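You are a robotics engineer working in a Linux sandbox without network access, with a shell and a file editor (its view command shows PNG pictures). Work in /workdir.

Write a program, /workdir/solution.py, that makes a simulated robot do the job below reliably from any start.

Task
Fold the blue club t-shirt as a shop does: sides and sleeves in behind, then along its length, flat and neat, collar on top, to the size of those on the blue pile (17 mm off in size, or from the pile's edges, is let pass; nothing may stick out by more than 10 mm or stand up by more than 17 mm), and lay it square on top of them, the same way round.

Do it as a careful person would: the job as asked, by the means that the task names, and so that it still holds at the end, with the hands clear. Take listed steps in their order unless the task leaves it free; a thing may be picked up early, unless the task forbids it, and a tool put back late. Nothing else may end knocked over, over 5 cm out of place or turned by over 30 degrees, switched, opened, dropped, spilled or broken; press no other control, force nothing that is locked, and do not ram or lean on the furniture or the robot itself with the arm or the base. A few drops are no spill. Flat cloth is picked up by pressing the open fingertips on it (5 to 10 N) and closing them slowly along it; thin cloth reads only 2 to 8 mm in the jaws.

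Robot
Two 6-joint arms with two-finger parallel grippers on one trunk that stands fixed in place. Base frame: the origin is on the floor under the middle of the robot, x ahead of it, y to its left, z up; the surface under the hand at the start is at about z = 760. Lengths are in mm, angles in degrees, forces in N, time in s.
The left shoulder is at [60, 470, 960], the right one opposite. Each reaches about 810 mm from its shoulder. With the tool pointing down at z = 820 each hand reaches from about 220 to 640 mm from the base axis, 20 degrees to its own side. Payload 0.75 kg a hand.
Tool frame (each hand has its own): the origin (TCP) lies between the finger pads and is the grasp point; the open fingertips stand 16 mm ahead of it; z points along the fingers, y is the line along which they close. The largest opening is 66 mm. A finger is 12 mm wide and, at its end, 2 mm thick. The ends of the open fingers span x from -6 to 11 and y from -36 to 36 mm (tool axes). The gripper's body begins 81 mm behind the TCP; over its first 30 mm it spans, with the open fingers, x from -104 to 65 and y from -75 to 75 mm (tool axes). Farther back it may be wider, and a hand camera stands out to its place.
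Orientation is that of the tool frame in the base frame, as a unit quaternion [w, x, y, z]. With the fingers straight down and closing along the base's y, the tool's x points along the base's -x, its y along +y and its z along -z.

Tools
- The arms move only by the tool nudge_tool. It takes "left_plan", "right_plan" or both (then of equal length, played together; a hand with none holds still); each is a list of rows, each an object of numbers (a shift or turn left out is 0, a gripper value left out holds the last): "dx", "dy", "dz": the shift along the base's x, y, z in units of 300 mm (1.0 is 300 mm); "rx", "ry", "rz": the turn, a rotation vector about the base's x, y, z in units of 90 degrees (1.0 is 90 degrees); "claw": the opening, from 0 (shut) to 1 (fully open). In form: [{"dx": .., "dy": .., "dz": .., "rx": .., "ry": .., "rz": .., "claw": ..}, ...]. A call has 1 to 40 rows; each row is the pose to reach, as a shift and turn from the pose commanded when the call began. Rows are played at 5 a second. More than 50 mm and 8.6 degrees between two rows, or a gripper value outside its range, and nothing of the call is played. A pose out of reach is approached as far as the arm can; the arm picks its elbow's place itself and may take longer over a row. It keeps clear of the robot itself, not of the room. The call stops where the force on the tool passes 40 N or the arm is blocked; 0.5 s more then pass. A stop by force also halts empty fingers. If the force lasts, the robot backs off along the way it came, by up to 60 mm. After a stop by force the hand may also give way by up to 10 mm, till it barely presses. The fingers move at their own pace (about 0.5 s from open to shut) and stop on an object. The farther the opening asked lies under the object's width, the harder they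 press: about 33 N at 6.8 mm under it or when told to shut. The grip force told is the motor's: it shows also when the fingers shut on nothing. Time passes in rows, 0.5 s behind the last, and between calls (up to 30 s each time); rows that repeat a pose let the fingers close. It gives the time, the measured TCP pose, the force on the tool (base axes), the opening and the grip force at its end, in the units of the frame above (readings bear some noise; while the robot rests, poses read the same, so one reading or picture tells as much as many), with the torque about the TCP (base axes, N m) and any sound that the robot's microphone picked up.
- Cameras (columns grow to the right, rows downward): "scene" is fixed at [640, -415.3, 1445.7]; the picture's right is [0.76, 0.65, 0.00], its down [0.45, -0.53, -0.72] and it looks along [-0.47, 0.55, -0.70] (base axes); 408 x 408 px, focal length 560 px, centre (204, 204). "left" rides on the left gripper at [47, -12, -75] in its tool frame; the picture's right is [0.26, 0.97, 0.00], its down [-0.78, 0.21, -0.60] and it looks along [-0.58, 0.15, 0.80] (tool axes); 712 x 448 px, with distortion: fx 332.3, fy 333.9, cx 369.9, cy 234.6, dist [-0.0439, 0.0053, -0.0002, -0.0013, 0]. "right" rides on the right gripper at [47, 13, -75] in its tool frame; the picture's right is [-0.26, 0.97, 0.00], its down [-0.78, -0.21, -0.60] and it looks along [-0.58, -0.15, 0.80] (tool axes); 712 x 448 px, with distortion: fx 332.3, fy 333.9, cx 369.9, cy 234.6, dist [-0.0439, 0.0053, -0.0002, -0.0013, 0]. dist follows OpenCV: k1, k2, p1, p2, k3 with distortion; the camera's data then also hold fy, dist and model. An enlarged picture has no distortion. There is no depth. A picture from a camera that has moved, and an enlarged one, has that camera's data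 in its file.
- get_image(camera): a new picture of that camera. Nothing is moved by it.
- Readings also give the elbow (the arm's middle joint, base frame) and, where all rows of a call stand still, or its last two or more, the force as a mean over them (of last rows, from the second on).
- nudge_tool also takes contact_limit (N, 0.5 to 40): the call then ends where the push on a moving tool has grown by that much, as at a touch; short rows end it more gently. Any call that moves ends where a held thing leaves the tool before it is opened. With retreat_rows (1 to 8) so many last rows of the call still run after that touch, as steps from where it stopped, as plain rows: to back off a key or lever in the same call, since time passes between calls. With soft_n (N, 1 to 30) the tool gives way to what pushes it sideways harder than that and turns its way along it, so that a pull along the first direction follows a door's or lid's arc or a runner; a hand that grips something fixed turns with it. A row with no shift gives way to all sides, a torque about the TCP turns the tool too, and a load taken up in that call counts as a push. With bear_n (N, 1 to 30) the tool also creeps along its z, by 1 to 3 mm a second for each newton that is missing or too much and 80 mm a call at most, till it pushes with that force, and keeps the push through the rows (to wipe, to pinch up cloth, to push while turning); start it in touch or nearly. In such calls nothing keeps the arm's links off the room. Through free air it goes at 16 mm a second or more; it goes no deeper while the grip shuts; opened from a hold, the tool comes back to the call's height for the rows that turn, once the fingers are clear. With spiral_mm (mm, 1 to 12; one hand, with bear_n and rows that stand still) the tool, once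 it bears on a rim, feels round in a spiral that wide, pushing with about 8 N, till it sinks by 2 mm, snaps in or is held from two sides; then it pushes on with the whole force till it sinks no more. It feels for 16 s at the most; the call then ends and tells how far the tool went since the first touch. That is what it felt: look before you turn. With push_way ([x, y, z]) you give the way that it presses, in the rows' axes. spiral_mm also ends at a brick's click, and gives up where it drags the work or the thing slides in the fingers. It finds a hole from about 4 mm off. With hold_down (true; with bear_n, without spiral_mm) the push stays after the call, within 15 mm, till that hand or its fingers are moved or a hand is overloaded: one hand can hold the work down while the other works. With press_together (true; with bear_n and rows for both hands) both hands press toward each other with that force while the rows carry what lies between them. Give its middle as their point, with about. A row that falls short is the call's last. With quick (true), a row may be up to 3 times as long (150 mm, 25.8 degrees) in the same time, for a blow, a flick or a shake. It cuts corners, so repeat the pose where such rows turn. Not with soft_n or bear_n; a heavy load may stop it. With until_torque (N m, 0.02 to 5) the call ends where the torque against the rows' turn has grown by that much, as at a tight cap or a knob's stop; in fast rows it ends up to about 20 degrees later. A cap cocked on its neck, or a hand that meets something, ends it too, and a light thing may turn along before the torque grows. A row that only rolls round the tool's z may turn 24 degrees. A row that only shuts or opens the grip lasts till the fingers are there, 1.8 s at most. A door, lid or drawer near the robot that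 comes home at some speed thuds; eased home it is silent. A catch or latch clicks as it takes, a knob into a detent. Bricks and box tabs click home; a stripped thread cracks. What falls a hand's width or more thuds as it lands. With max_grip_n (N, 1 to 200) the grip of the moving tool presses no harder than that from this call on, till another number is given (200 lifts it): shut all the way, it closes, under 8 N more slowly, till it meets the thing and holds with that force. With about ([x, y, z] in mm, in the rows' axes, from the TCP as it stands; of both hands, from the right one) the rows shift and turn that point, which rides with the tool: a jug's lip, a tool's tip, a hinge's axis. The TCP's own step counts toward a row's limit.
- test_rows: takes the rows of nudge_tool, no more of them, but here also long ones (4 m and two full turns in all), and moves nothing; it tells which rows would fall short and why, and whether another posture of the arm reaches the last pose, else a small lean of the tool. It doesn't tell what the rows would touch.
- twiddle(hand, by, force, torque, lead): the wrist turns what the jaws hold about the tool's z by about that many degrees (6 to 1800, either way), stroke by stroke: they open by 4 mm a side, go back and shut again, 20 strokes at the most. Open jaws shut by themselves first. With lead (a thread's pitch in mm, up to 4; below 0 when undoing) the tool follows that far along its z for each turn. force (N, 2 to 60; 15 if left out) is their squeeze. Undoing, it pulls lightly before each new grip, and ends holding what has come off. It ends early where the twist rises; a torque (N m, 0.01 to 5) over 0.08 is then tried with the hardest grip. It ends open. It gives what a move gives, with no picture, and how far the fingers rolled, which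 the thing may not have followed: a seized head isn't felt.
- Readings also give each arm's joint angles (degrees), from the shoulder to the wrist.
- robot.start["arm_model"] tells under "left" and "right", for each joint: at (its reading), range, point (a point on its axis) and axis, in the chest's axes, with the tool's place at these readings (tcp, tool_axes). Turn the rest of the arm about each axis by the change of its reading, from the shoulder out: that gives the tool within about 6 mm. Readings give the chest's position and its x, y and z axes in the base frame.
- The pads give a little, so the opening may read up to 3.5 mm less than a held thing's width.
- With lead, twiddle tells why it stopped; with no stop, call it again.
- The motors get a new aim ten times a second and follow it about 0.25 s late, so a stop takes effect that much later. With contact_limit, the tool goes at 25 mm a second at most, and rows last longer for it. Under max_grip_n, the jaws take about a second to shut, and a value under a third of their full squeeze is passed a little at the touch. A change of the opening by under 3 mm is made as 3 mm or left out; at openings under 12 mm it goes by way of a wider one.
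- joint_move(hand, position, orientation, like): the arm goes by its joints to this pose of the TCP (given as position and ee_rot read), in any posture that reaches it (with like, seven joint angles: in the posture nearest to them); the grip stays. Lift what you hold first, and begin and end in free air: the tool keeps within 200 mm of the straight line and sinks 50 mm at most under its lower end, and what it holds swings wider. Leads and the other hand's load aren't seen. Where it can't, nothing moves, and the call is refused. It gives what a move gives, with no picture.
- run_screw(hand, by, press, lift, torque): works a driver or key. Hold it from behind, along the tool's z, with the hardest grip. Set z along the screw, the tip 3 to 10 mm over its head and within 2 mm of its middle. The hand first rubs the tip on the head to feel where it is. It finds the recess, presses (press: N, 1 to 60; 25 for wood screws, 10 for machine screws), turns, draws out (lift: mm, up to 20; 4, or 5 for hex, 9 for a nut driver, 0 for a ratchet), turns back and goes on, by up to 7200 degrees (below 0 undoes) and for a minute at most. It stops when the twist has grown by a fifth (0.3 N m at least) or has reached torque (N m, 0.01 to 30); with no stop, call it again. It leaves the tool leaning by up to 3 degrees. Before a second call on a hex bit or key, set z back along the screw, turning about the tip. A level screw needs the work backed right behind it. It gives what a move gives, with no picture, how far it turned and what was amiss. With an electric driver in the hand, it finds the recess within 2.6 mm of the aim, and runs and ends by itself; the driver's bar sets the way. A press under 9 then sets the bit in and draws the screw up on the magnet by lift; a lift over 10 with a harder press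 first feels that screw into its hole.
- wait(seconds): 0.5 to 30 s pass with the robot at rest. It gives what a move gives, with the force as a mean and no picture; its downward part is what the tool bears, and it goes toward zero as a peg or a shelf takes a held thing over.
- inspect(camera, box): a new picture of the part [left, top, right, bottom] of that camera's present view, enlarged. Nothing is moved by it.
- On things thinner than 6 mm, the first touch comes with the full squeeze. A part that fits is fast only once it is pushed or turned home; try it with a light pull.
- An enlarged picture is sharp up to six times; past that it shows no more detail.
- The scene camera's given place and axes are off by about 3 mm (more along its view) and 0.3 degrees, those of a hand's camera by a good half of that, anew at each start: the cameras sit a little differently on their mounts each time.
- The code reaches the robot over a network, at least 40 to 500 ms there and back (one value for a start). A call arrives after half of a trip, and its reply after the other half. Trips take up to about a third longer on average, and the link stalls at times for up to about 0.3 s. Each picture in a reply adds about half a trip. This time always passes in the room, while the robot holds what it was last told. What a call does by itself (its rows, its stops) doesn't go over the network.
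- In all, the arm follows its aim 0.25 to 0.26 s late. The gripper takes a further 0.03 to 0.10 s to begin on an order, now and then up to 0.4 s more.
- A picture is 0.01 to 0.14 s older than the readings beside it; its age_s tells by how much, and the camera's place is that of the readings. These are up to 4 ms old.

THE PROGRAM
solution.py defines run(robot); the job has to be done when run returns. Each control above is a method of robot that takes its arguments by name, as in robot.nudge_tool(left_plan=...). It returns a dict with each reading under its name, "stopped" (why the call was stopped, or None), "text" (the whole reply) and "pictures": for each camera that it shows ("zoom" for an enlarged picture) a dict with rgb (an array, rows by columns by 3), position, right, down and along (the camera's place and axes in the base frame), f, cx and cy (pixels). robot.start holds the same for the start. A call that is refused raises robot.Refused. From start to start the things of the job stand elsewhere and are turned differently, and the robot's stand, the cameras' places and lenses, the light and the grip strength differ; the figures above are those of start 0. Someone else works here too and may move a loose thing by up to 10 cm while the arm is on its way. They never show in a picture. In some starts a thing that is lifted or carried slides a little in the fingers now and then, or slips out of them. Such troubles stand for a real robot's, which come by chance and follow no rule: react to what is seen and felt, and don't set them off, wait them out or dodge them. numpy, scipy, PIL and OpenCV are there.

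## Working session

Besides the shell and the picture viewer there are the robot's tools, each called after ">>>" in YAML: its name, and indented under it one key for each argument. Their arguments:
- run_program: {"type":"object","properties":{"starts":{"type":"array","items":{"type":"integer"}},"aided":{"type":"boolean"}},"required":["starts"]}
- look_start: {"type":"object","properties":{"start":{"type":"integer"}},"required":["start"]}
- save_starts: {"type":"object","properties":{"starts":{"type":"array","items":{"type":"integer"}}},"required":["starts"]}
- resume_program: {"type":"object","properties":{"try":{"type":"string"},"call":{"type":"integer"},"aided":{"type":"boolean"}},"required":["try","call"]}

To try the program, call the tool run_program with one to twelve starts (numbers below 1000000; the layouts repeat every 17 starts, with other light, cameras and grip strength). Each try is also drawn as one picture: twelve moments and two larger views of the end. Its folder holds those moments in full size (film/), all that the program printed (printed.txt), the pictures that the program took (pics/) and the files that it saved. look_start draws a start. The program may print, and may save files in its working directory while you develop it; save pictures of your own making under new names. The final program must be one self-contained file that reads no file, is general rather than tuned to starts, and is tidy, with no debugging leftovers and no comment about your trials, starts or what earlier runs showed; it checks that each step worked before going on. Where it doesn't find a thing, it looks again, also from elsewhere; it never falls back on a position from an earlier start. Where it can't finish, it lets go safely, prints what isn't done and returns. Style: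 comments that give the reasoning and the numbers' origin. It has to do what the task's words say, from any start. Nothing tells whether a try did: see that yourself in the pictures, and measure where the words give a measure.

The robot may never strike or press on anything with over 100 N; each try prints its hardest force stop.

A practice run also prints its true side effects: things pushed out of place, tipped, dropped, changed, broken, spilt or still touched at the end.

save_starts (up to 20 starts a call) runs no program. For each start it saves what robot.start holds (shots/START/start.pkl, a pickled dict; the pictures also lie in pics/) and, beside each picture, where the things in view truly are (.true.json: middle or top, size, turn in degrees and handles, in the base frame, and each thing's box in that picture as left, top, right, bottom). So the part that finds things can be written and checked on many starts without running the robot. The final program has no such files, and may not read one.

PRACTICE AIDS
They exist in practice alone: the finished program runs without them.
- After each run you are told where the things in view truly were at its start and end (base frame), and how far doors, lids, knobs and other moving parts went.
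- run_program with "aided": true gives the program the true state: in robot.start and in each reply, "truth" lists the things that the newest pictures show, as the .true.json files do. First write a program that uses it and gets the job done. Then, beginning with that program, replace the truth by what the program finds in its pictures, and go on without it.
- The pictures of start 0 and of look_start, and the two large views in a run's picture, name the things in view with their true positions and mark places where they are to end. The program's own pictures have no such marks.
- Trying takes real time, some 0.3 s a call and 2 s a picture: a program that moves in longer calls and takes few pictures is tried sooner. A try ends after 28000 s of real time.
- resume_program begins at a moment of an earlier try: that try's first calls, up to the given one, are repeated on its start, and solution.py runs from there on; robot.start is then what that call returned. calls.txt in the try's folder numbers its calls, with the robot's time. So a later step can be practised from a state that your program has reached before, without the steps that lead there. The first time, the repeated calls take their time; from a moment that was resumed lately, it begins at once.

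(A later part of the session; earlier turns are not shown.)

View /workdir/v/starts0.png

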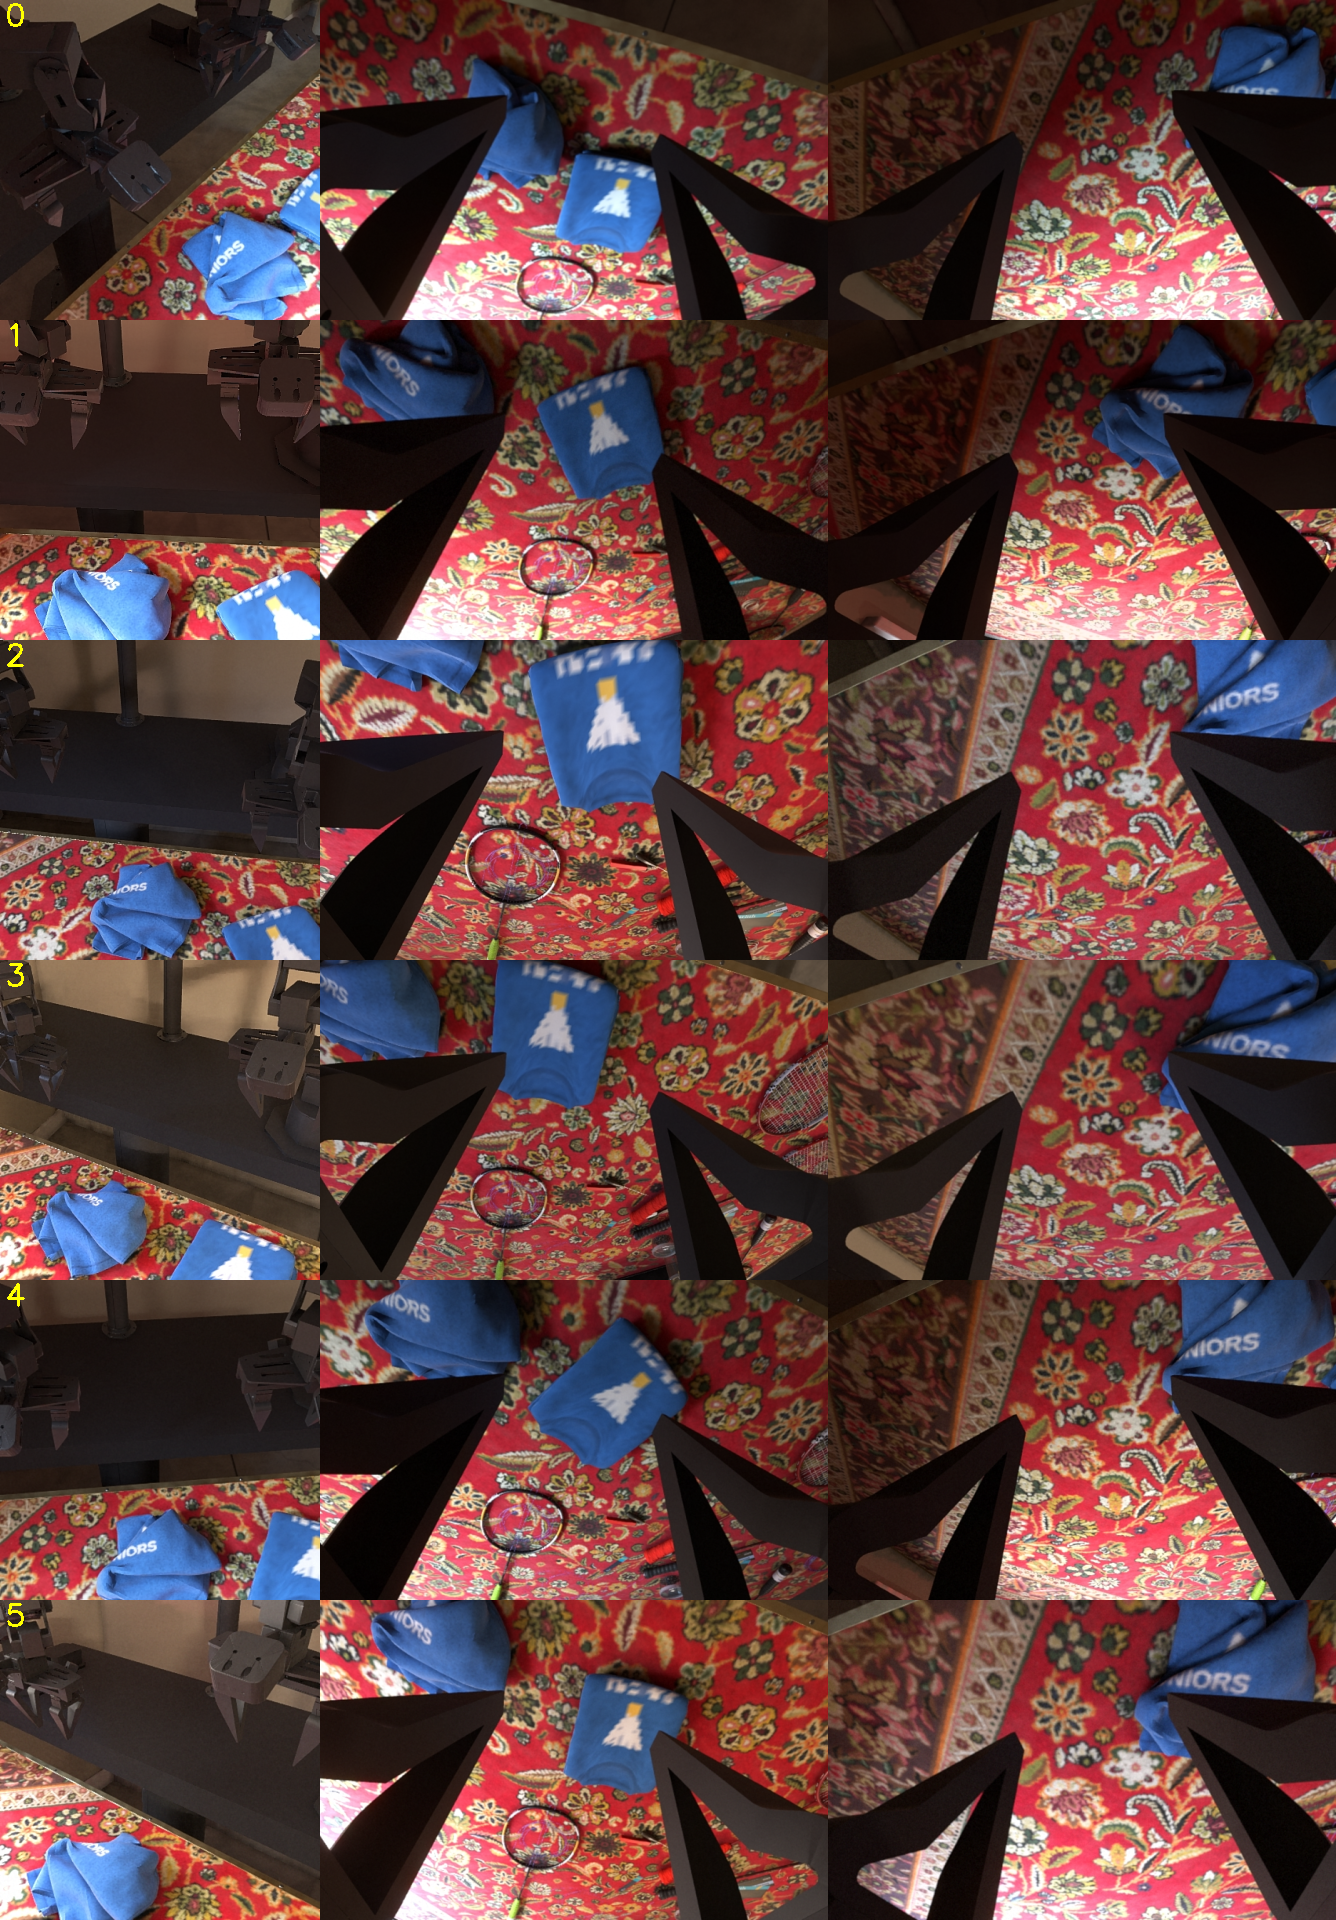

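View /workdir/v/starts1.png

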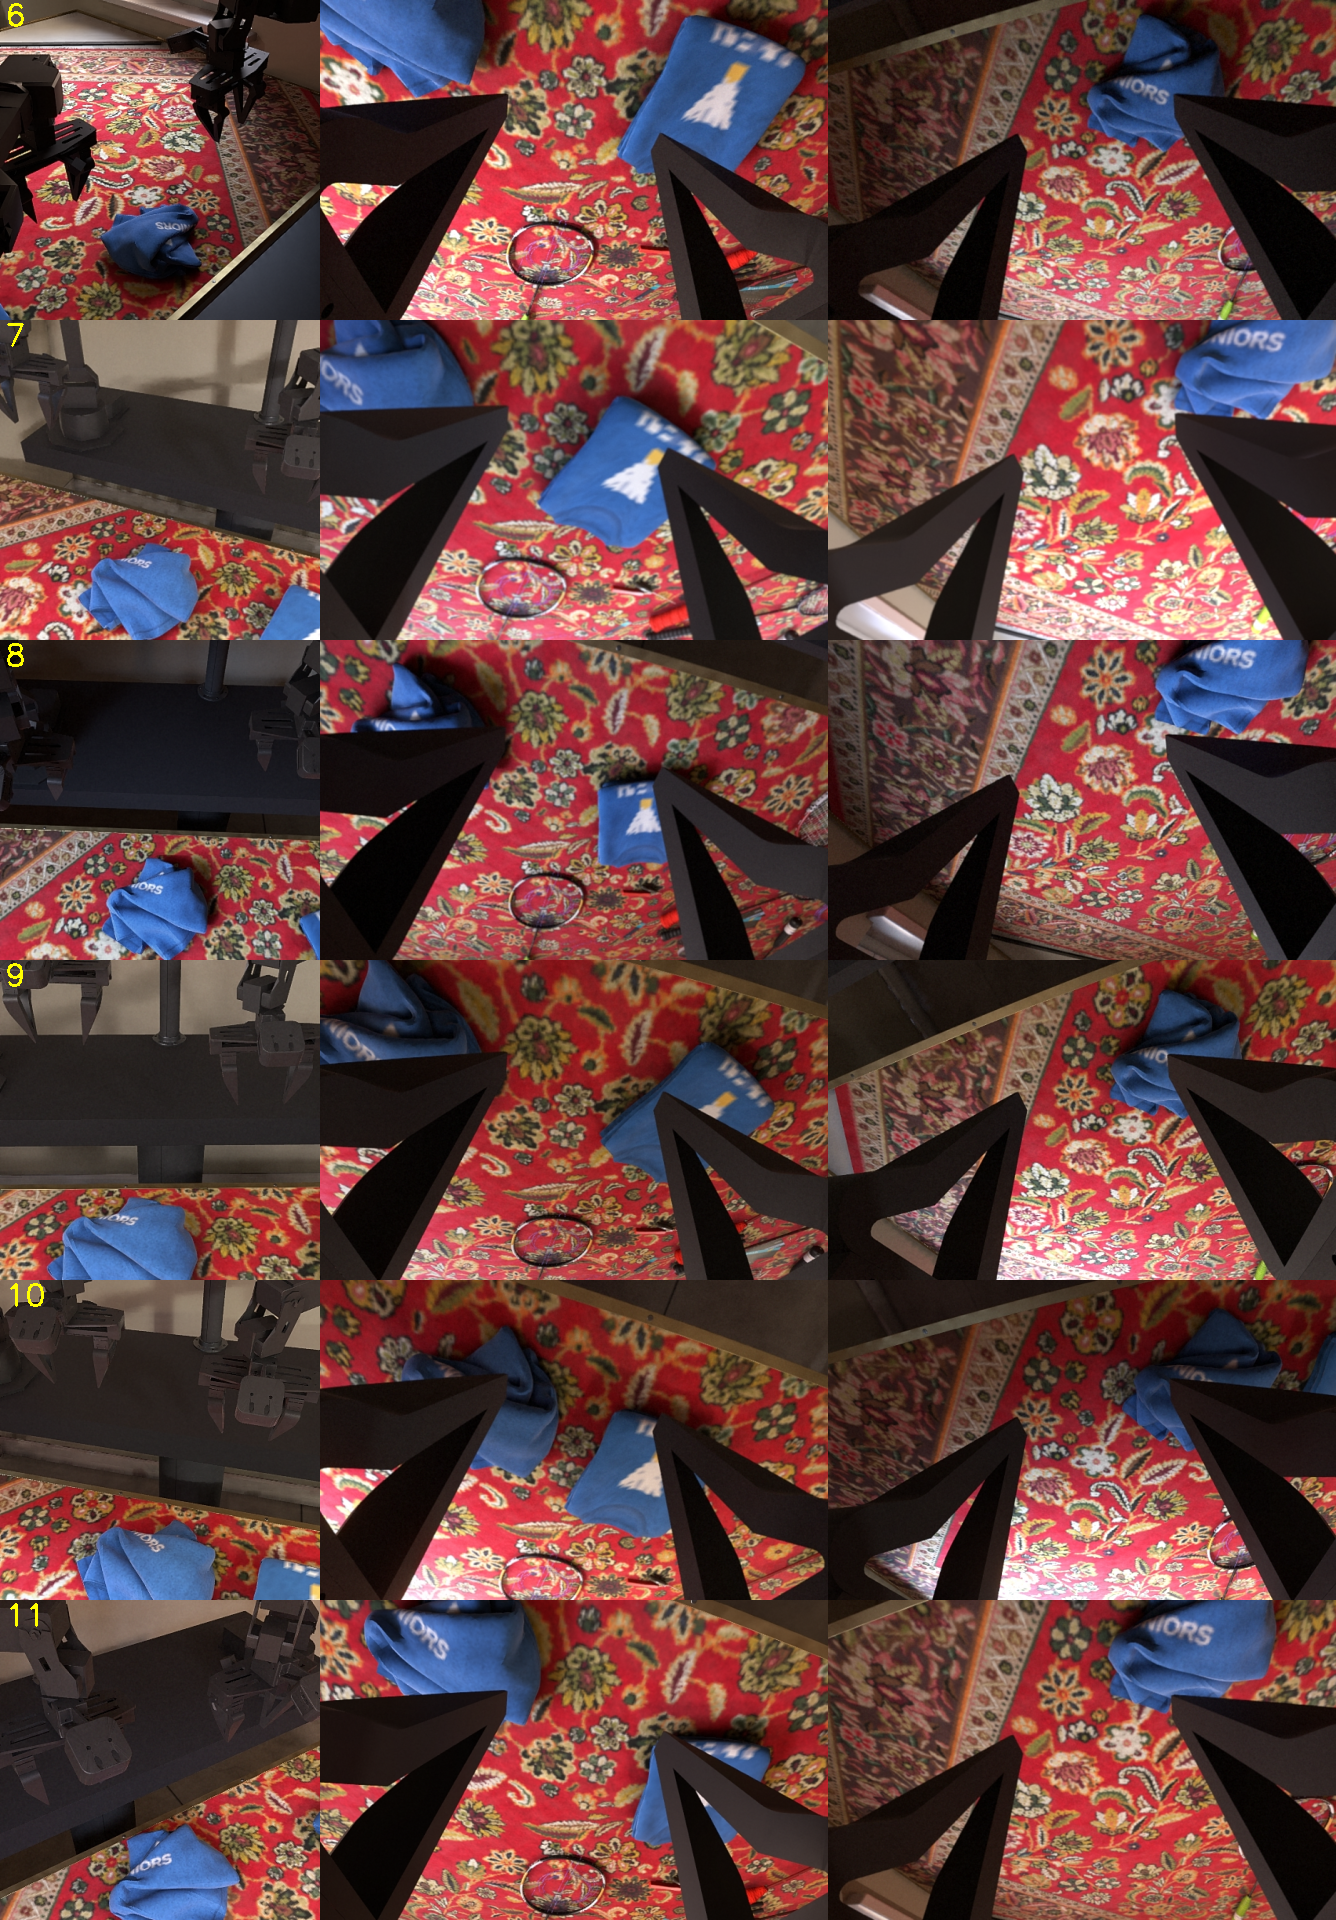

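View /workdir/v/starts2.png

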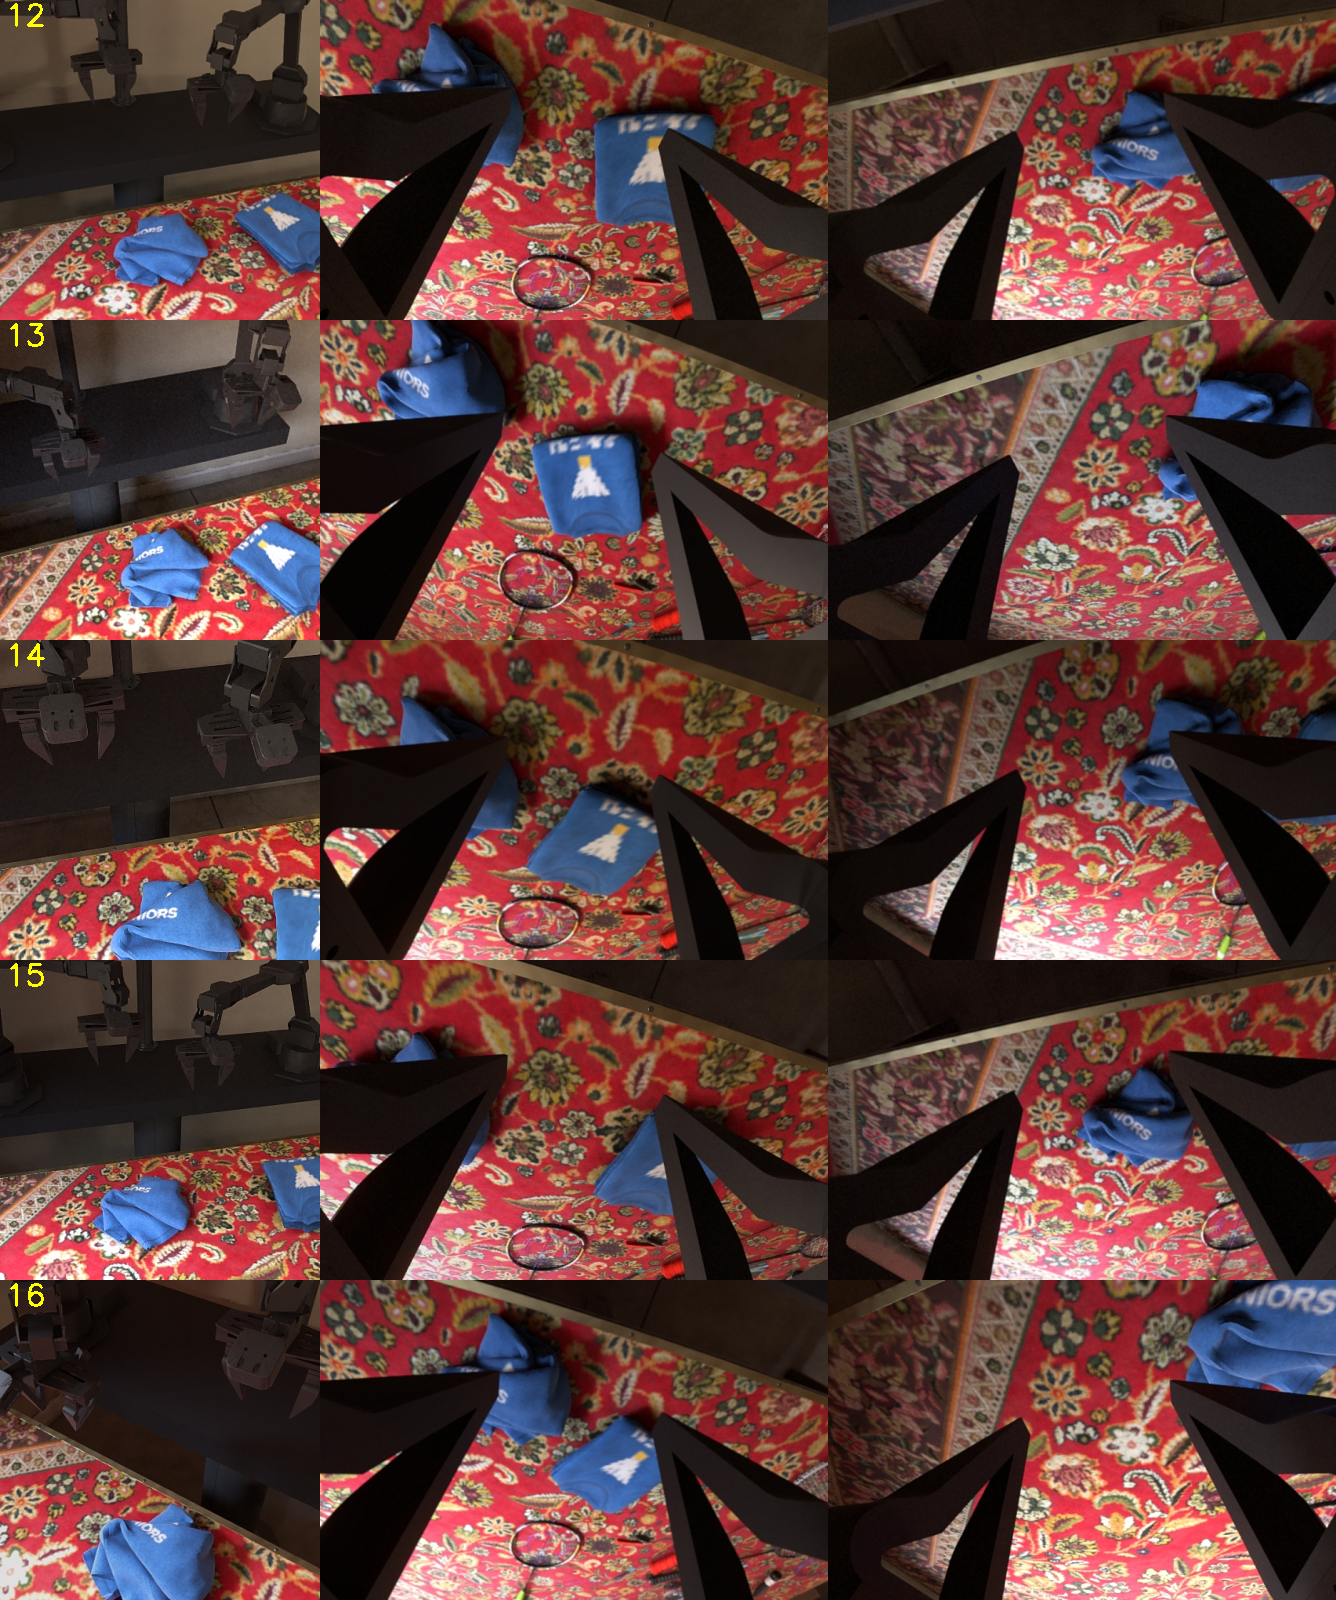

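```bash
cd /workdir; python3 -c "
import json,pickle
for s in range(17):
    d=pickle.load(open(f'shots/{s}/start.pkl','rb'))
    print('==',s,d['left_position'],d['right_position'],d['pictures']['scene']['position'],d['pictures']['scene']['along'],d['pictures']['scene']['f'],d['pictures']['scene']['rgb'].shape, d['pictures']['left']['f'],d['pictures']['left']['rgb'].shape, d['arm_model']['left']['point'][1],d['chest position'])
    seen={}
    for c in ('scene','left','right'):
        for t in json.load(open(f'shots/{s}/pics/000_{c}.true.json'))['things']:
            t.pop('box',None); seen[json.dumps(t)]=1
    for k in seen: print('  ',k)
"
```

```text
== 0 [333.2, 118.5, 1036.0] [355.7, -219.3, 1058.7] [ 640.  -415.3 1445.7] [-0.4654  0.547  -0.6958] 560.5 (408, 408, 3) 332.3 (448, 712, 3) [60.0, 470.0, 0.0] [0.1, -0.1, 960.0]
   {"name": "blue club t-shirt", "centre": [469.0, 9.0, 782.0], "corners": [[367.0, -36.0, 771.0], [539.0, -99.0, 765.0], [576.0, 40.0, 775.0], [453.0, 103.0, 777.0]], "top_z": 825.0, "own_corners": [[516.0, 38.0, 763.0], [466.0, 3.0, 762.0], [429.0, 66.0, 761.0], [527.0, -99.0, 762.0]], "lies_open": 0.22, "neck": [428.0, -32.0, 762.0]}
   {"name": "folded club t-shirt", "centre": [572.0, 216.0, 791.0], "size": [189.0, 229.0, 21.0], "yaw": -89.0, "tilt": 0, "foot_top_z": [781.0, 802.0]}
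   {"name": "folded club t-shirt", "centre": [582.0, 219.0, 770.0], "size": [189.0, 229.0, 21.0], "yaw": -92.0, "tilt": 0, "foot_top_z": [758.0, 782.0]}
== 1 [313.6, 277.4, 1081.5] [287.4, -5.0, 1037.8] [ 761.1  170.5 1415.2] [-0.7205 -0.0431 -0.6921] 560.5 (408, 408, 3) 332.3 (448, 712, 3) [60.0, 470.0, 0.0] [-0.0, 0.0, 960.0]
   {"name": "blue club t-shirt", "centre": [395.0, 77.0, 782.0], "corners": [[285.0, 89.0, 770.0], [402.0, -52.0, 765.0], [504.0, 51.0, 775.0], [428.0, 167.0, 777.0]], "top_z": 825.0, "own_corners": [[450.0, 80.0, 763.0], [389.0, 73.0, 762.0], [389.0, 147.0, 761.0], [392.0, -46.0, 761.0]], "lies_open": 0.22, "neck": [340.0, 62.0, 762.0]}
   {"name": "folded club t-shirt", "centre": [445.0, 362.0, 791.0], "size": [189.0, 229.0, 21.0], "yaw": -61.0, "tilt": 0, "foot_top_z": [781.0, 802.0]}
   {"name": "folded club t-shirt", "centre": [451.0, 366.0, 770.0], "size": [189.0, 229.0, 21.0], "yaw": -64.0, "tilt": 0, "foot_top_z": [758.0, 782.0]}
== 2 [443.8, 366.1, 1020.3] [348.4, -48.4, 1033.0] [ 827.4  236.2 1424.2] [-0.7465 -0.1054 -0.657 ] 486.8 (408, 408, 3) 332.3 (448, 712, 3) [60.0, 470.0, 0.0] [-0.0, 0.1, 960.1]
   {"name": "blue club t-shirt", "centre": [405.0, 153.0, 782.0], "corners": [[320.0, 82.0, 771.0], [503.0, 68.0, 765.0], [500.0, 213.0, 775.0], [364.0, 239.0, 777.0]], "top_z": 825.0, "own_corners": [[442.0, 194.0, 763.0], [404.0, 146.0, 762.0], [351.0, 196.0, 761.0], [492.0, 65.0, 762.0]], "lies_open": 0.22, "neck": [377.0, 102.0, 762.0]}
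   {"name": "folded club t-shirt", "centre": [506.0, 416.0, 791.0], "size": [189.0, 229.0, 21.0], "yaw": -65.0, "tilt": 0, "foot_top_z": [781.0, 802.0]}
   {"name": "folded club t-shirt", "centre": [513.0, 422.0, 770.0], "size": [189.0, 229.0, 21.0], "yaw": -68.0, "tilt": 0, "foot_top_z": [758.0, 782.0]}
   {"name": "stringing awl", "centre": [746.0, 617.0, 766.0], "size": [152.0, 13.0, 13.0], "yaw": 70.0, "tilt": 0, "foot_top_z": [760.0, 773.0]}
   {"name": "string hook", "centre": [753.0, 553.0, 765.0], "size": [99.0, 15.0, 11.0], "yaw": 96.0, "tilt": 0, "foot_top_z": [760.0, 771.0]}
== 3 [372.9, 430.5, 1095.8] [350.4, -20.9, 982.6] [ 806.2  469.1 1418.4] [-0.6935 -0.3469 -0.6315] 524.2 (408, 408, 3) 332.3 (448, 712, 3) [60.0, 470.0, 0.0] [-0.1, 0.0, 960.0]
   {"name": "blue club t-shirt", "centre": [435.0, 150.0, 782.0], "corners": [[329.0, 117.0, 771.0], [493.0, 35.0, 766.0], [545.0, 170.0, 775.0], [430.0, 245.0, 777.0]], "top_z": 825.0, "own_corners": [[485.0, 175.0, 763.0], [431.0, 145.0, 762.0], [401.0, 211.0, 761.0], [481.0, 36.0, 762.0]], "lies_open": 0.22, "neck": [390.0, 114.0, 762.0]}
   {"name": "folded club t-shirt", "centre": [452.0, 416.0, 791.0], "size": [189.0, 229.0, 21.0], "yaw": -92.0, "tilt": 0, "foot_top_z": [781.0, 802.0]}
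   {"name": "folded club t-shirt", "centre": [462.0, 417.0, 770.0], "size": [189.0, 229.0, 21.0], "yaw": -94.0, "tilt": 0, "foot_top_z": [758.0, 782.0]}
== 4 [355.7, 219.9, 1061.6] [330.2, -124.2, 1030.5] [ 714.5   14.  1459.4] [-0.6495  0.0626 -0.7578] 531.0 (408, 408, 3) 332.3 (448, 712, 3) [60.0, 470.0, 0.0] [-0.1, 0.1, 960.0]
   {"name": "blue club t-shirt", "centre": [406.0, 44.0, 782.0], "corners": [[318.0, -24.0, 771.0], [499.0, -44.0, 766.0], [503.0, 100.0, 775.0], [368.0, 131.0, 776.0]], "top_z": 825.0, "own_corners": [[444.0, 84.0, 763.0], [404.0, 37.0, 762.0], [353.0, 90.0, 761.0], [488.0, -47.0, 762.0]], "lies_open": 0.22, "neck": [376.0, -5.0, 762.0]}
   {"name": "folded club t-shirt", "centre": [464.0, 293.0, 791.0], "size": [189.0, 229.0, 21.0], "yaw": -117.0, "tilt": 0, "foot_top_z": [781.0, 802.0]}
   {"name": "folded club t-shirt", "centre": [473.0, 297.0, 770.0], "size": [189.0, 229.0, 21.0], "yaw": -120.0, "tilt": 0, "foot_top_z": [758.0, 782.0]}
== 5 [349.7, 366.4, 1085.1] [351.7, 5.7, 981.4] [ 743.   512.3 1333.3] [-0.6655 -0.5    -0.5542] 560.5 (408, 408, 3) 332.3 (448, 712, 3) [60.0, 470.0, 0.0] [0.1, 0.0, 960.0]
   {"name": "blue club t-shirt", "centre": [409.0, 146.0, 782.0], "corners": [[306.0, 105.0, 771.0], [476.0, 36.0, 765.0], [517.0, 174.0, 775.0], [397.0, 240.0, 776.0]], "top_z": 825.0, "own_corners": [[457.0, 174.0, 763.0], [406.0, 140.0, 762.0], [371.0, 204.0, 761.0], [464.0, 36.0, 762.0]], "lies_open": 0.22, "neck": [367.0, 107.0, 762.0]}
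   {"name": "folded club t-shirt", "centre": [492.0, 453.0, 791.0], "size": [189.0, 229.0, 21.0], "yaw": -86.0, "tilt": 0, "foot_top_z": [781.0, 802.0]}
   {"name": "folded club t-shirt", "centre": [504.0, 459.0, 770.0], "size": [189.0, 229.0, 21.0], "yaw": -89.0, "tilt": 0, "foot_top_z": [758.0, 782.0]}
== 6 [375.7, 182.6, 1007.6] [272.4, -94.7, 1064.8] [ -71.7  412.7 1416.2] [ 0.5734 -0.5816 -0.5771] 560.5 (408, 408, 3) 332.3 (448, 712, 3) [60.0, 470.0, 0.0] [-0.1, 0.1, 960.0]
   {"name": "blue club t-shirt", "centre": [382.0, -31.0, 782.0], "corners": [[272.0, -47.0, 771.0], [421.0, -153.0, 766.0], [493.0, -29.0, 775.0], [391.0, 64.0, 777.0]], "top_z": 825.0, "own_corners": [[434.0, -14.0, 763.0], [377.0, -36.0, 762.0], [358.0, 35.0, 761.0], [410.0, -150.0, 762.0]], "lies_open": 0.22, "neck": [332.0, -59.0, 762.0]}
   {"name": "folded club t-shirt", "centre": [427.0, 360.0, 791.0], "size": [189.0, 229.0, 21.0], "yaw": -92.0, "tilt": 0, "foot_top_z": [781.0, 802.0]}
   {"name": "folded club t-shirt", "centre": [437.0, 360.0, 770.0], "size": [189.0, 229.0, 21.0], "yaw": -95.0, "tilt": 0, "foot_top_z": [758.0, 782.0]}
== 7 [340.8, 91.4, 983.6] [411.3, -331.8, 1069.3] [ 854.8   75.3 1353.8] [-0.7462 -0.3014 -0.5936] 479.7 (408, 408, 3) 332.3 (448, 712, 3) [60.0, 470.0, 0.0] [-0.0, -0.1, 959.8]
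   {"name": "blue club t-shirt", "centre": [445.0, -115.0, 782.0], "corners": [[343.0, -157.0, 771.0], [512.0, -225.0, 766.0], [553.0, -87.0, 775.0], [432.0, -21.0, 776.0]], "top_z": 825.0, "own_corners": [[493.0, -87.0, 763.0], [442.0, -121.0, 762.0], [407.0, -57.0, 761.0], [501.0, -225.0, 762.0]], "lies_open": 0.22, "neck": [403.0, -154.0, 762.0]}
   {"name": "folded club t-shirt", "centre": [476.0, 192.0, 791.0], "size": [189.0, 229.0, 21.0], "yaw": -103.0, "tilt": 0, "foot_top_z": [781.0, 802.0]}
   {"name": "folded club t-shirt", "centre": [485.0, 191.0, 770.0], "size": [189.0, 229.0, 21.0], "yaw": -106.0, "tilt": 0, "foot_top_z": [758.0, 782.0]}
== 8 [279.5, 76.6, 1065.7] [372.9, -319.8, 1090.2] [ 701.2 -114.2 1524.8] [-0.5904 -0.0269 -0.8067] 472.1 (408, 408, 3) 332.3 (448, 712, 3) [60.0, 470.0, 0.0] [0.0, 0.1, 960.0]
   {"name": "blue club t-shirt", "centre": [418.0, -125.0, 782.0], "corners": [[312.0, -158.0, 770.0], [475.0, -240.0, 765.0], [528.0, -106.0, 775.0], [413.0, -30.0, 777.0]], "top_z": 825.0, "own_corners": [[468.0, -101.0, 763.0], [414.0, -131.0, 762.0], [385.0, -63.0, 761.0], [464.0, -239.0, 762.0]], "lies_open": 0.22, "neck": [373.0, -161.0, 762.0]}
   {"name": "folded club t-shirt", "centre": [517.0, 263.0, 791.0], "size": [189.0, 229.0, 21.0], "yaw": -73.0, "tilt": 0, "foot_top_z": [781.0, 802.0]}
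   {"name": "folded club t-shirt", "centre": [527.0, 274.0, 770.0], "size": [189.0, 229.0, 21.0], "yaw": -76.0, "tilt": 0, "foot_top_z": [758.0, 782.0]}
== 9 [333.8, 114.6, 984.1] [310.8, -169.3, 1067.0] [ 885.5  -38.2 1306. ] [-0.8324  0.0105 -0.5541] 560.5 (408, 408, 3) 332.3 (448, 712, 3) [60.0, 470.0, 0.0] [-0.1, -0.0, 960.1]
   {"name": "blue club t-shirt", "centre": [441.0, -71.0, 782.0], "corners": [[330.0, -79.0, 771.0], [470.0, -197.0, 766.0], [552.0, -78.0, 775.0], [457.0, 22.0, 777.0]], "top_z": 825.0, "own_corners": [[494.0, -59.0, 763.0], [435.0, -76.0, 762.0], [422.0, -4.0, 761.0], [459.0, -193.0, 762.0]], "lies_open": 0.22, "neck": [388.0, -96.0, 762.0]}
   {"name": "folded club t-shirt", "centre": [474.0, 309.0, 791.0], "size": [189.0, 229.0, 21.0], "yaw": -114.0, "tilt": 0, "foot_top_z": [781.0, 802.0]}
   {"name": "folded club t-shirt", "centre": [483.0, 314.0, 770.0], "size": [189.0, 229.0, 21.0], "yaw": -116.0, "tilt": 0, "foot_top_z": [758.0, 782.0]}
== 10 [330.5, 124.6, 984.1] [327.4, -133.1, 1037.8] [ 828.8  115.1 1369.5] [-0.7476 -0.1781 -0.6398] 559.1 (408, 408, 3) 332.3 (448, 712, 3) [60.0, 470.0, 0.0] [0.1, 0.0, 959.9]
   {"name": "blue club t-shirt", "centre": [447.0, 16.0, 782.0], "corners": [[337.0, 27.0, 771.0], [456.0, -112.0, 765.0], [556.0, -9.0, 775.0], [479.0, 106.0, 776.0]], "top_z": 825.0, "own_corners": [[502.0, 19.0, 763.0], [441.0, 12.0, 762.0], [440.0, 86.0, 761.0], [446.0, -107.0, 761.0]], "lies_open": 0.22, "neck": [392.0, 1.0, 762.0]}
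   {"name": "folded club t-shirt", "centre": [503.0, 250.0, 791.0], "size": [189.0, 229.0, 21.0], "yaw": -95.0, "tilt": 0, "foot_top_z": [781.0, 802.0]}
   {"name": "folded club t-shirt", "centre": [513.0, 248.0, 770.0], "size": [189.0, 229.0, 21.0], "yaw": -98.0, "tilt": 0, "foot_top_z": [758.0, 782.0]}
== 11 [326.4, 136.1, 1007.6] [324.4, -139.3, 1041.8] [ 678.  -225.3 1423.4] [-0.6121  0.3611 -0.7035] 560.5 (408, 408, 3) 332.3 (448, 712, 3) [60.0, 470.0, 0.0] [-0.0, 0.0, 959.8]
   {"name": "blue club t-shirt", "centre": [362.0, -17.0, 782.0], "corners": [[254.0, -43.0, 771.0], [412.0, -136.0, 765.0], [473.0, -5.0, 775.0], [363.0, 79.0, 777.0]], "top_z": 825.0, "own_corners": [[413.0, 4.0, 763.0], [357.0, -22.0, 762.0], [332.0, 47.0, 761.0], [400.0, -134.0, 762.0]], "lies_open": 0.22, "neck": [314.0, -50.0, 762.0]}
   {"name": "folded club t-shirt", "centre": [484.0, 356.0, 791.0], "size": [189.0, 229.0, 21.0], "yaw": -76.0, "tilt": 0, "foot_top_z": [781.0, 802.0]}
   {"name": "folded club t-shirt", "centre": [494.0, 369.0, 770.0], "size": [189.0, 229.0, 21.0], "yaw": -78.0, "tilt": 0, "foot_top_z": [758.0, 782.0]}
== 12 [333.3, 118.5, 1018.0] [261.6, -123.6, 1075.2] [1158.2 -256.9 1492. ] [-0.804   0.2341 -0.5466] 560.5 (408, 408, 3) 332.3 (448, 712, 3) [60.0, 470.0, 0.0] [0.1, 0.1, 960.0]
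   {"name": "blue club t-shirt", "centre": [456.0, -50.0, 782.0], "corners": [[348.0, -77.0, 771.0], [507.0, -168.0, 766.0], [567.0, -37.0, 775.0], [456.0, 45.0, 777.0]], "top_z": 825.0, "own_corners": [[507.0, -28.0, 763.0], [451.0, -55.0, 762.0], [425.0, 13.0, 761.0], [495.0, -166.0, 762.0]], "lies_open": 0.22, "neck": [409.0, -83.0, 762.0]}
   {"name": "folded club t-shirt", "centre": [488.0, 257.0, 791.0], "size": [189.0, 229.0, 21.0], "yaw": -72.0, "tilt": 0, "foot_top_z": [781.0, 802.0]}
   {"name": "folded club t-shirt", "centre": [497.0, 267.0, 770.0], "size": [189.0, 229.0, 21.0], "yaw": -74.0, "tilt": 0, "foot_top_z": [758.0, 782.0]}
== 13 [396.7, 322.5, 1069.6] [341.5, -82.8, 983.7] [1094.8 -113.2 1647.9] [-0.69    0.2229 -0.6886] 560.5 (408, 408, 3) 332.3 (448, 712, 3) [60.0, 470.0, 0.0] [-0.0, -0.1, 960.0]
   {"name": "blue club t-shirt", "centre": [498.0, 87.0, 782.0], "corners": [[400.0, 36.0, 771.0], [575.0, -17.0, 766.0], [604.0, 125.0, 775.0], [477.0, 179.0, 777.0]], "top_z": 825.0, "own_corners": [[543.0, 119.0, 763.0], [495.0, 80.0, 762.0], [455.0, 141.0, 761.0], [563.0, -18.0, 762.0]], "lies_open": 0.22, "neck": [460.0, 44.0, 762.0]}
   {"name": "folded club t-shirt", "centre": [594.0, 359.0, 791.0], "size": [189.0, 229.0, 21.0], "yaw": -64.0, "tilt": 0, "foot_top_z": [781.0, 802.0]}
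   {"name": "folded club t-shirt", "centre": [601.0, 364.0, 770.0], "size": [189.0, 229.0, 21.0], "yaw": -67.0, "tilt": 0, "foot_top_z": [758.0, 782.0]}
== 14 [329.7, 128.0, 984.6] [324.8, -139.2, 1052.5] [ 804.2 -102.5 1444.1] [-0.6704  0.1321 -0.7301] 538.3 (408, 408, 3) 332.3 (448, 712, 3) [60.0, 470.0, 0.0] [-0.1, 0.1, 960.0]
   {"name": "blue club t-shirt", "centre": [490.0, -12.0, 782.0], "corners": [[385.0, -48.0, 771.0], [551.0, -125.0, 765.0], [599.0, 11.0, 775.0], [482.0, 83.0, 777.0]], "top_z": 825.0, "own_corners": [[539.0, 14.0, 763.0], [486.0, -18.0, 762.0], [454.0, 48.0, 761.0], [539.0, -125.0, 762.0]], "lies_open": 0.22, "neck": [446.0, -49.0, 762.0]}
   {"name": "folded club t-shirt", "centre": [577.0, 222.0, 791.0], "size": [189.0, 229.0, 21.0], "yaw": -107.0, "tilt": 0, "foot_top_z": [781.0, 802.0]}
   {"name": "folded club t-shirt", "centre": [587.0, 223.0, 770.0], "size": [189.0, 229.0, 21.0], "yaw": -109.0, "tilt": 0, "foot_top_z": [758.0, 782.0]}
== 15 [348.0, 59.6, 982.9] [310.1, -170.3, 1056.6] [1245.7 -258.7 1513.2] [-0.8102  0.1734 -0.5599] 560.5 (408, 408, 3) 332.3 (448, 712, 3) [60.0, 470.0, 0.0] [0.1, 0.0, 960.0]
   {"name": "blue club t-shirt", "centre": [538.0, -133.0, 782.0], "corners": [[427.0, -125.0, 770.0], [549.0, -261.0, 766.0], [648.0, -155.0, 775.0], [568.0, -42.0, 777.0]], "top_z": 825.0, "own_corners": [[593.0, -128.0, 763.0], [532.0, -137.0, 762.0], [529.0, -63.0, 761.0], [539.0, -256.0, 762.0]], "lies_open": 0.22, "neck": [483.0, -150.0, 762.0]}
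   {"name": "folded club t-shirt", "centre": [566.0, 253.0, 791.0], "size": [189.0, 229.0, 21.0], "yaw": -95.0, "tilt": 0, "foot_top_z": [781.0, 802.0]}
   {"name": "folded club t-shirt", "centre": [576.0, 251.0, 770.0], "size": [189.0, 229.0, 21.0], "yaw": -98.0, "tilt": 0, "foot_top_z": [758.0, 782.0]}
== 16 [269.7, 106.2, 1059.4] [381.0, -169.6, 984.6] [ 688.7  206.6 1445.2] [-0.5592 -0.357  -0.7482] 560.5 (408, 408, 3) 332.3 (448, 712, 3) [60.0, 470.0, 0.0] [0.1, 0.0, 960.1]
   {"name": "blue club t-shirt", "centre": [414.0, 24.0, 782.0], "corners": [[309.0, -13.0, 771.0], [475.0, -89.0, 766.0], [523.0, 47.0, 775.0], [405.0, 119.0, 777.0]], "top_z": 825.0, "own_corners": [[463.0, 50.0, 763.0], [410.0, 18.0, 762.0], [378.0, 84.0, 761.0], [464.0, -88.0, 762.0]], "lies_open": 0.22, "neck": [370.0, -13.0, 762.0]}
   {"name": "folded club t-shirt", "centre": [532.0, 238.0, 791.0], "size": [189.0, 229.0, 21.0], "yaw": -116.0, "tilt": 0, "foot_top_z": [781.0, 802.0]}
   {"name": "folded club t-shirt", "centre": [541.0, 242.0, 770.0], "size": [189.0, 229.0, 21.0], "yaw": -119.0, "tilt": 0, "foot_top_z": [758.0, 782.0]}
```

```bash
cd /workdir; cat > lib0.py <<'EOF'
import numpy as np, cv2, time, pickle
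from scipy.spatial.transform import Rotation as Rot
DOWN = np.array([[-1.,0,0],[0,1,0],[0,0,-1]])
def qmat(q): return Rot.from_quat([q[1],q[2],q[3],q[0]]).as_matrix()
def rz(a): return Rot.from_euler('z',a,degrees=True).as_matrix()
def ry(a): return Rot.from_euler('y',a,degrees=True).as_matrix()
def rx(a): return Rot.from_euler('x',a,degrees=True).as_matrix()
class Arms:
    def __init__(s, robot):
        s.robot=robot; s.last=robot.start
        s.cmd={h:(np.array(s.last[h+'_position'],float),qmat(s.last[h+'_ee_rot'])) for h in ('left','right')}
        s.n=0
    def pose(s,h): return np.array(s.last[h+'_position'],float),qmat(s.last[h+'_ee_rot'])
    def go(s, step=40., turn=8., hold=0, **kw):
        tg={h:kw.pop(h) for h in ('left','right') if h in kw}
        n=1
        for h,t in tg.items():
            p0,R0=s.cmd[h]; p=p0 if t[0] is None else np.array(t[0],float); R=R0 if t[1] is None else t[1]
            n=max(n,int(np.ceil(np.linalg.norm(p-p0)/step)),int(np.ceil(np.degrees(Rot.from_matrix(R@R0.T).magnitude())/turn)))
        plans={}
        for h,t in tg.items():
            p0,R0=s.cmd[h]; p=p0 if t[0] is None else np.array(t[0],float); R=R0 if t[1] is None else t[1]
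            rv=Rot.from_matrix(R@R0.T).as_rotvec(degrees=True)
            rows=[]
            for i in range(1,n+1+hold):
                f=min(i/n,1); d=(p-p0)*f/300; r=rv*f/90
                row=dict(dx=d[0],dy=d[1],dz=d[2],rx=r[0],ry=r[1],rz=r[2])
                if len(t)>2: row['claw']=t[2]
                rows.append({k:float(v) for k,v in row.items()})
            plans[h+'_plan']=rows; s.cmd[h]=(p,R)
        t0=time.time()
        s.last=s.robot.nudge_tool(**plans,**kw)
        s.say(tg,t0)
        return s.last
    def say(s,hs,t0):
        r=s.last
        print(f"t={r['clock']} real={time.time()-t0:.1f} stop={r['stopped']} pics={list(r.get('pictures',{}))}")
        for h in hs:
            p,R=s.pose(h)
            print('  ',h,'cmd',s.cmd[h][0].round(1),'err',(p-s.cmd[h][0]).round(1),Rot.from_matrix(R@s.cmd[h][1].T).as_rotvec(degrees=True).round(1),'F',r[h+'_ft_force'],'w',r[h+'_grip_width'],r[h+'_gripper_force'])
    def pic(s,c):
        t0=time.time(); r=s.robot.get_image(camera=c); print('pic',c,round(time.time()-t0,1), r.get('clock')); 
        s.n+=1
        pickle.dump(r,open(f'r{s.n:03d}_{c}.pkl','wb'))
        return r
EOF
cat > solution.py <<'EOF'
EOF
cat lib0.py > solution.py; cat >> solution.py <<'EOF'
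def run(robot):
    a=Arms(robot)
    print(robot.start.keys())
    r=a.go(left=([330,200,1150],ry(0)@DOWN),right=([330,-200,1150],DOWN))
    print(r['text']); print(r.keys())
    r=a.pic('left'); print(r['text']); print(r.keys())
    a.pic('right')
    a.go(left=([400,220,1150],ry(-15)@DOWN),right=([400,-80,1150],ry(-15)@DOWN))
    a.pic('left');a.pic('right')
    a.go(left=([480,250,1000],ry(-15)@DOWN),right=([400,-20,1000],ry(-15)@DOWN))
    a.pic('left');a.pic('right')
    a.go(left=(None,None,0),right=(None,None,0),hold=3)
    a.pic('left');a.pic('right')
    a.go(left=([330,300,1150],ry(-15)@DOWN,1),right=([400,-40,900],DOWN,1))
    a.pic('right')
    r=a.go(right=([420,-30,800],DOWN,1))
    a.pic('right')
    r=a.go(right=([420,-30,760],DOWN,1),contact_limit=8)
    print(r['text'])
    r=a.go(right=(None,None,0),hold=3)
    print(r['text'])
    a.pic('right')
    r=a.go(right=([380,-100,1000],DOWN))
    a.pic('scene')
    r=a.go(right=([380,-100,1250],ry(-30)@DOWN))
    a.pic('scene');a.pic('left')
    print(r.get('truth'))
EOF
```

```text
(no output)
```

>>> run_program:
  starts: [0]
  aided: true

```text
start 0: the program ran to its end; ended at 22 s after 24 calls; force stops 0; side effects: club tee is still touched; picture: runs/003_start0/film.png
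truly, at the start (base frame, mm): blue club t-shirt middle [469.0, 9.0, 782.0], its own corners (two of the hem, then the upper outer ends) [[516.0, 38.0, 763.0], [466.0, 3.0, 762.0], [429.0, 66.0, 761.0], [527.0, -99.0, 762.0]], the middle of its top edge [428.0, -32.0, 762.0], 22% lying open; folded club t-shirt middle [572.0, 216.0, 791.0], turned -89.0 degrees; folded club t-shirt middle [582.0, 219.0, 770.0], turned -92.0 degrees
truly, at the end (base frame, mm): blue club t-shirt middle [385.0, -131.0, 962.0], its own corners (two of the hem, then the upper outer ends) [[388.0, -146.0, 791.0], [430.0, -66.0, 762.0], [337.0, -144.0, 859.0], [396.0, -203.0, 1069.0]], the middle of its top edge [317.0, -130.0, 1113.0], 14% lying open; folded club t-shirt middle [572.0, 216.0, 791.0], turned -89.0 degrees
]
left_elbow: [53.9, 475.2, 1266.1]
right_position: [404.5, -49.6, 773.8]
right_ee_rot: [-0.017, 0.0, 1.0, 0.004]
right_ft_force: [3.0, 2.0, 2.3]
right_ft_torque: [0.18, -0.09, -0.04]
right_grip_width: 65.8
right_gripper_force: 0.0
right_joint angles: [50.0, 52.0, 0.0, 62.4, 2.0, 66.4, 49.2]
right_elbow: [236.0, -261.1, 1098.1]
right joints allow a turn about the tool's z of: [120.0, -220.0]
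chest position: [-0.0, -0.1, 960.0]
chest axes: [[1.0, 0.0, 0.0001], [0.0, 1.0, 0.0], [-0.0001, 0.0, 1.0]]
stopped in row 1 (right hand): the force on the tool changed by as much as was asked; the commanded pose now lies on the row's line, as far along as the tool got
t=17.1 real=8.8 stop=None pics=[]
   right cmd [420. -30. 760.] err [-16.9 -17.5  15.1] [0.7 1.8 0.2] F [1.4, 2.1, 1.3] w 2.2 32.6
clock: 17.1
left_position: [332.2, 298.2, 1149.6]
left_ee_rot: [0.123, 0.002, 0.992, 0.001]
left_ft_force: [-0.4, 0.0, -0.9]
left_mean force: [-0.9, 0.49, -1.32]
left_ft_torque: [-0.05, 0.03, 0.01]
left_grip_width: 66.0
left_gripper_force: 0.0
left_joint angles: [37.5, -12.7, 0.0, 87.7, -8.5, 93.7, 35.8]
left_elbow: [53.9, 475.2, 1266.1]
right_position: [403.1, -47.5, 775.1]
right_ee_rot: [-0.016, -0.002, 1.0, 0.006]
right_ft_force: [1.4, 2.1, 1.3]
right_mean force: [1.28, 2.15, 1.76]
right_ft_torque: [0.13, 0.04, -0.05]
right_grip_width: 2.2
right_gripper_force: 32.6
right_joint angles: [50.2, 51.9, 0.0, 62.4, 2.0, 66.3, 49.2]
right_elbow: [235.0, -260.1, 1098.0]
right joints allow a turn about the tool's z of: [120.0, -220.0]
chest position: [0.1, -0.1, 960.0]
chest axes: [[1.0, 0.0, 0.0001], [0.0, 1.0, 0.0], [-0.0001, 0.0, 1.0]]
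pic right 2.1 None
t=19.5 real=10.6 stop=None pics=[]
   right cmd [ 380. -100. 1000.] err [-15.8 -14.1   6.5] [-0.5  2.5  0.1] F [-1.0, -0.5, -5.1] w 2.2 32.8
pic scene 1.1 None
t=21.8 real=8.1 stop=None pics=[]
   right cmd [ 380. -100. 1250.] err [ -8.4 -17.6 -46.2] [0.4 9.2 0.1] F [-4.4, -7.1, -5.6] w 2.2 33.1
pic scene 1.0 None
pic left 1.8 None
[{'name': 'blue club t-shirt', 'centre': [381.0, -124.0, 961.0], 'corners': [[283.0, -117.0, 1071.0], [396.0, -208.0, 1057.0], [466.0, -70.0, 775.0], [430.0, -32.0, 764.0]], 'top_z': 1200.0, 'own_corners': [[381.0, -127.0, 791.0], [430.0, -65.0, 762.0], [323.0, -124.0, 859.0], [405.0, -207.0, 1071.0]], 'lies_open': 0.13, 'neck': [315.0, -125.0, 1115.0]}, {'name': 'folded club t-shirt', 'centre': [572.0, 216.0, 791.0], 'size': [189.0, 229.0, 21.0], 'yaw': -89.0, 'tilt': 0, 'foot_top_z': [781.0, 802.0]}]
```

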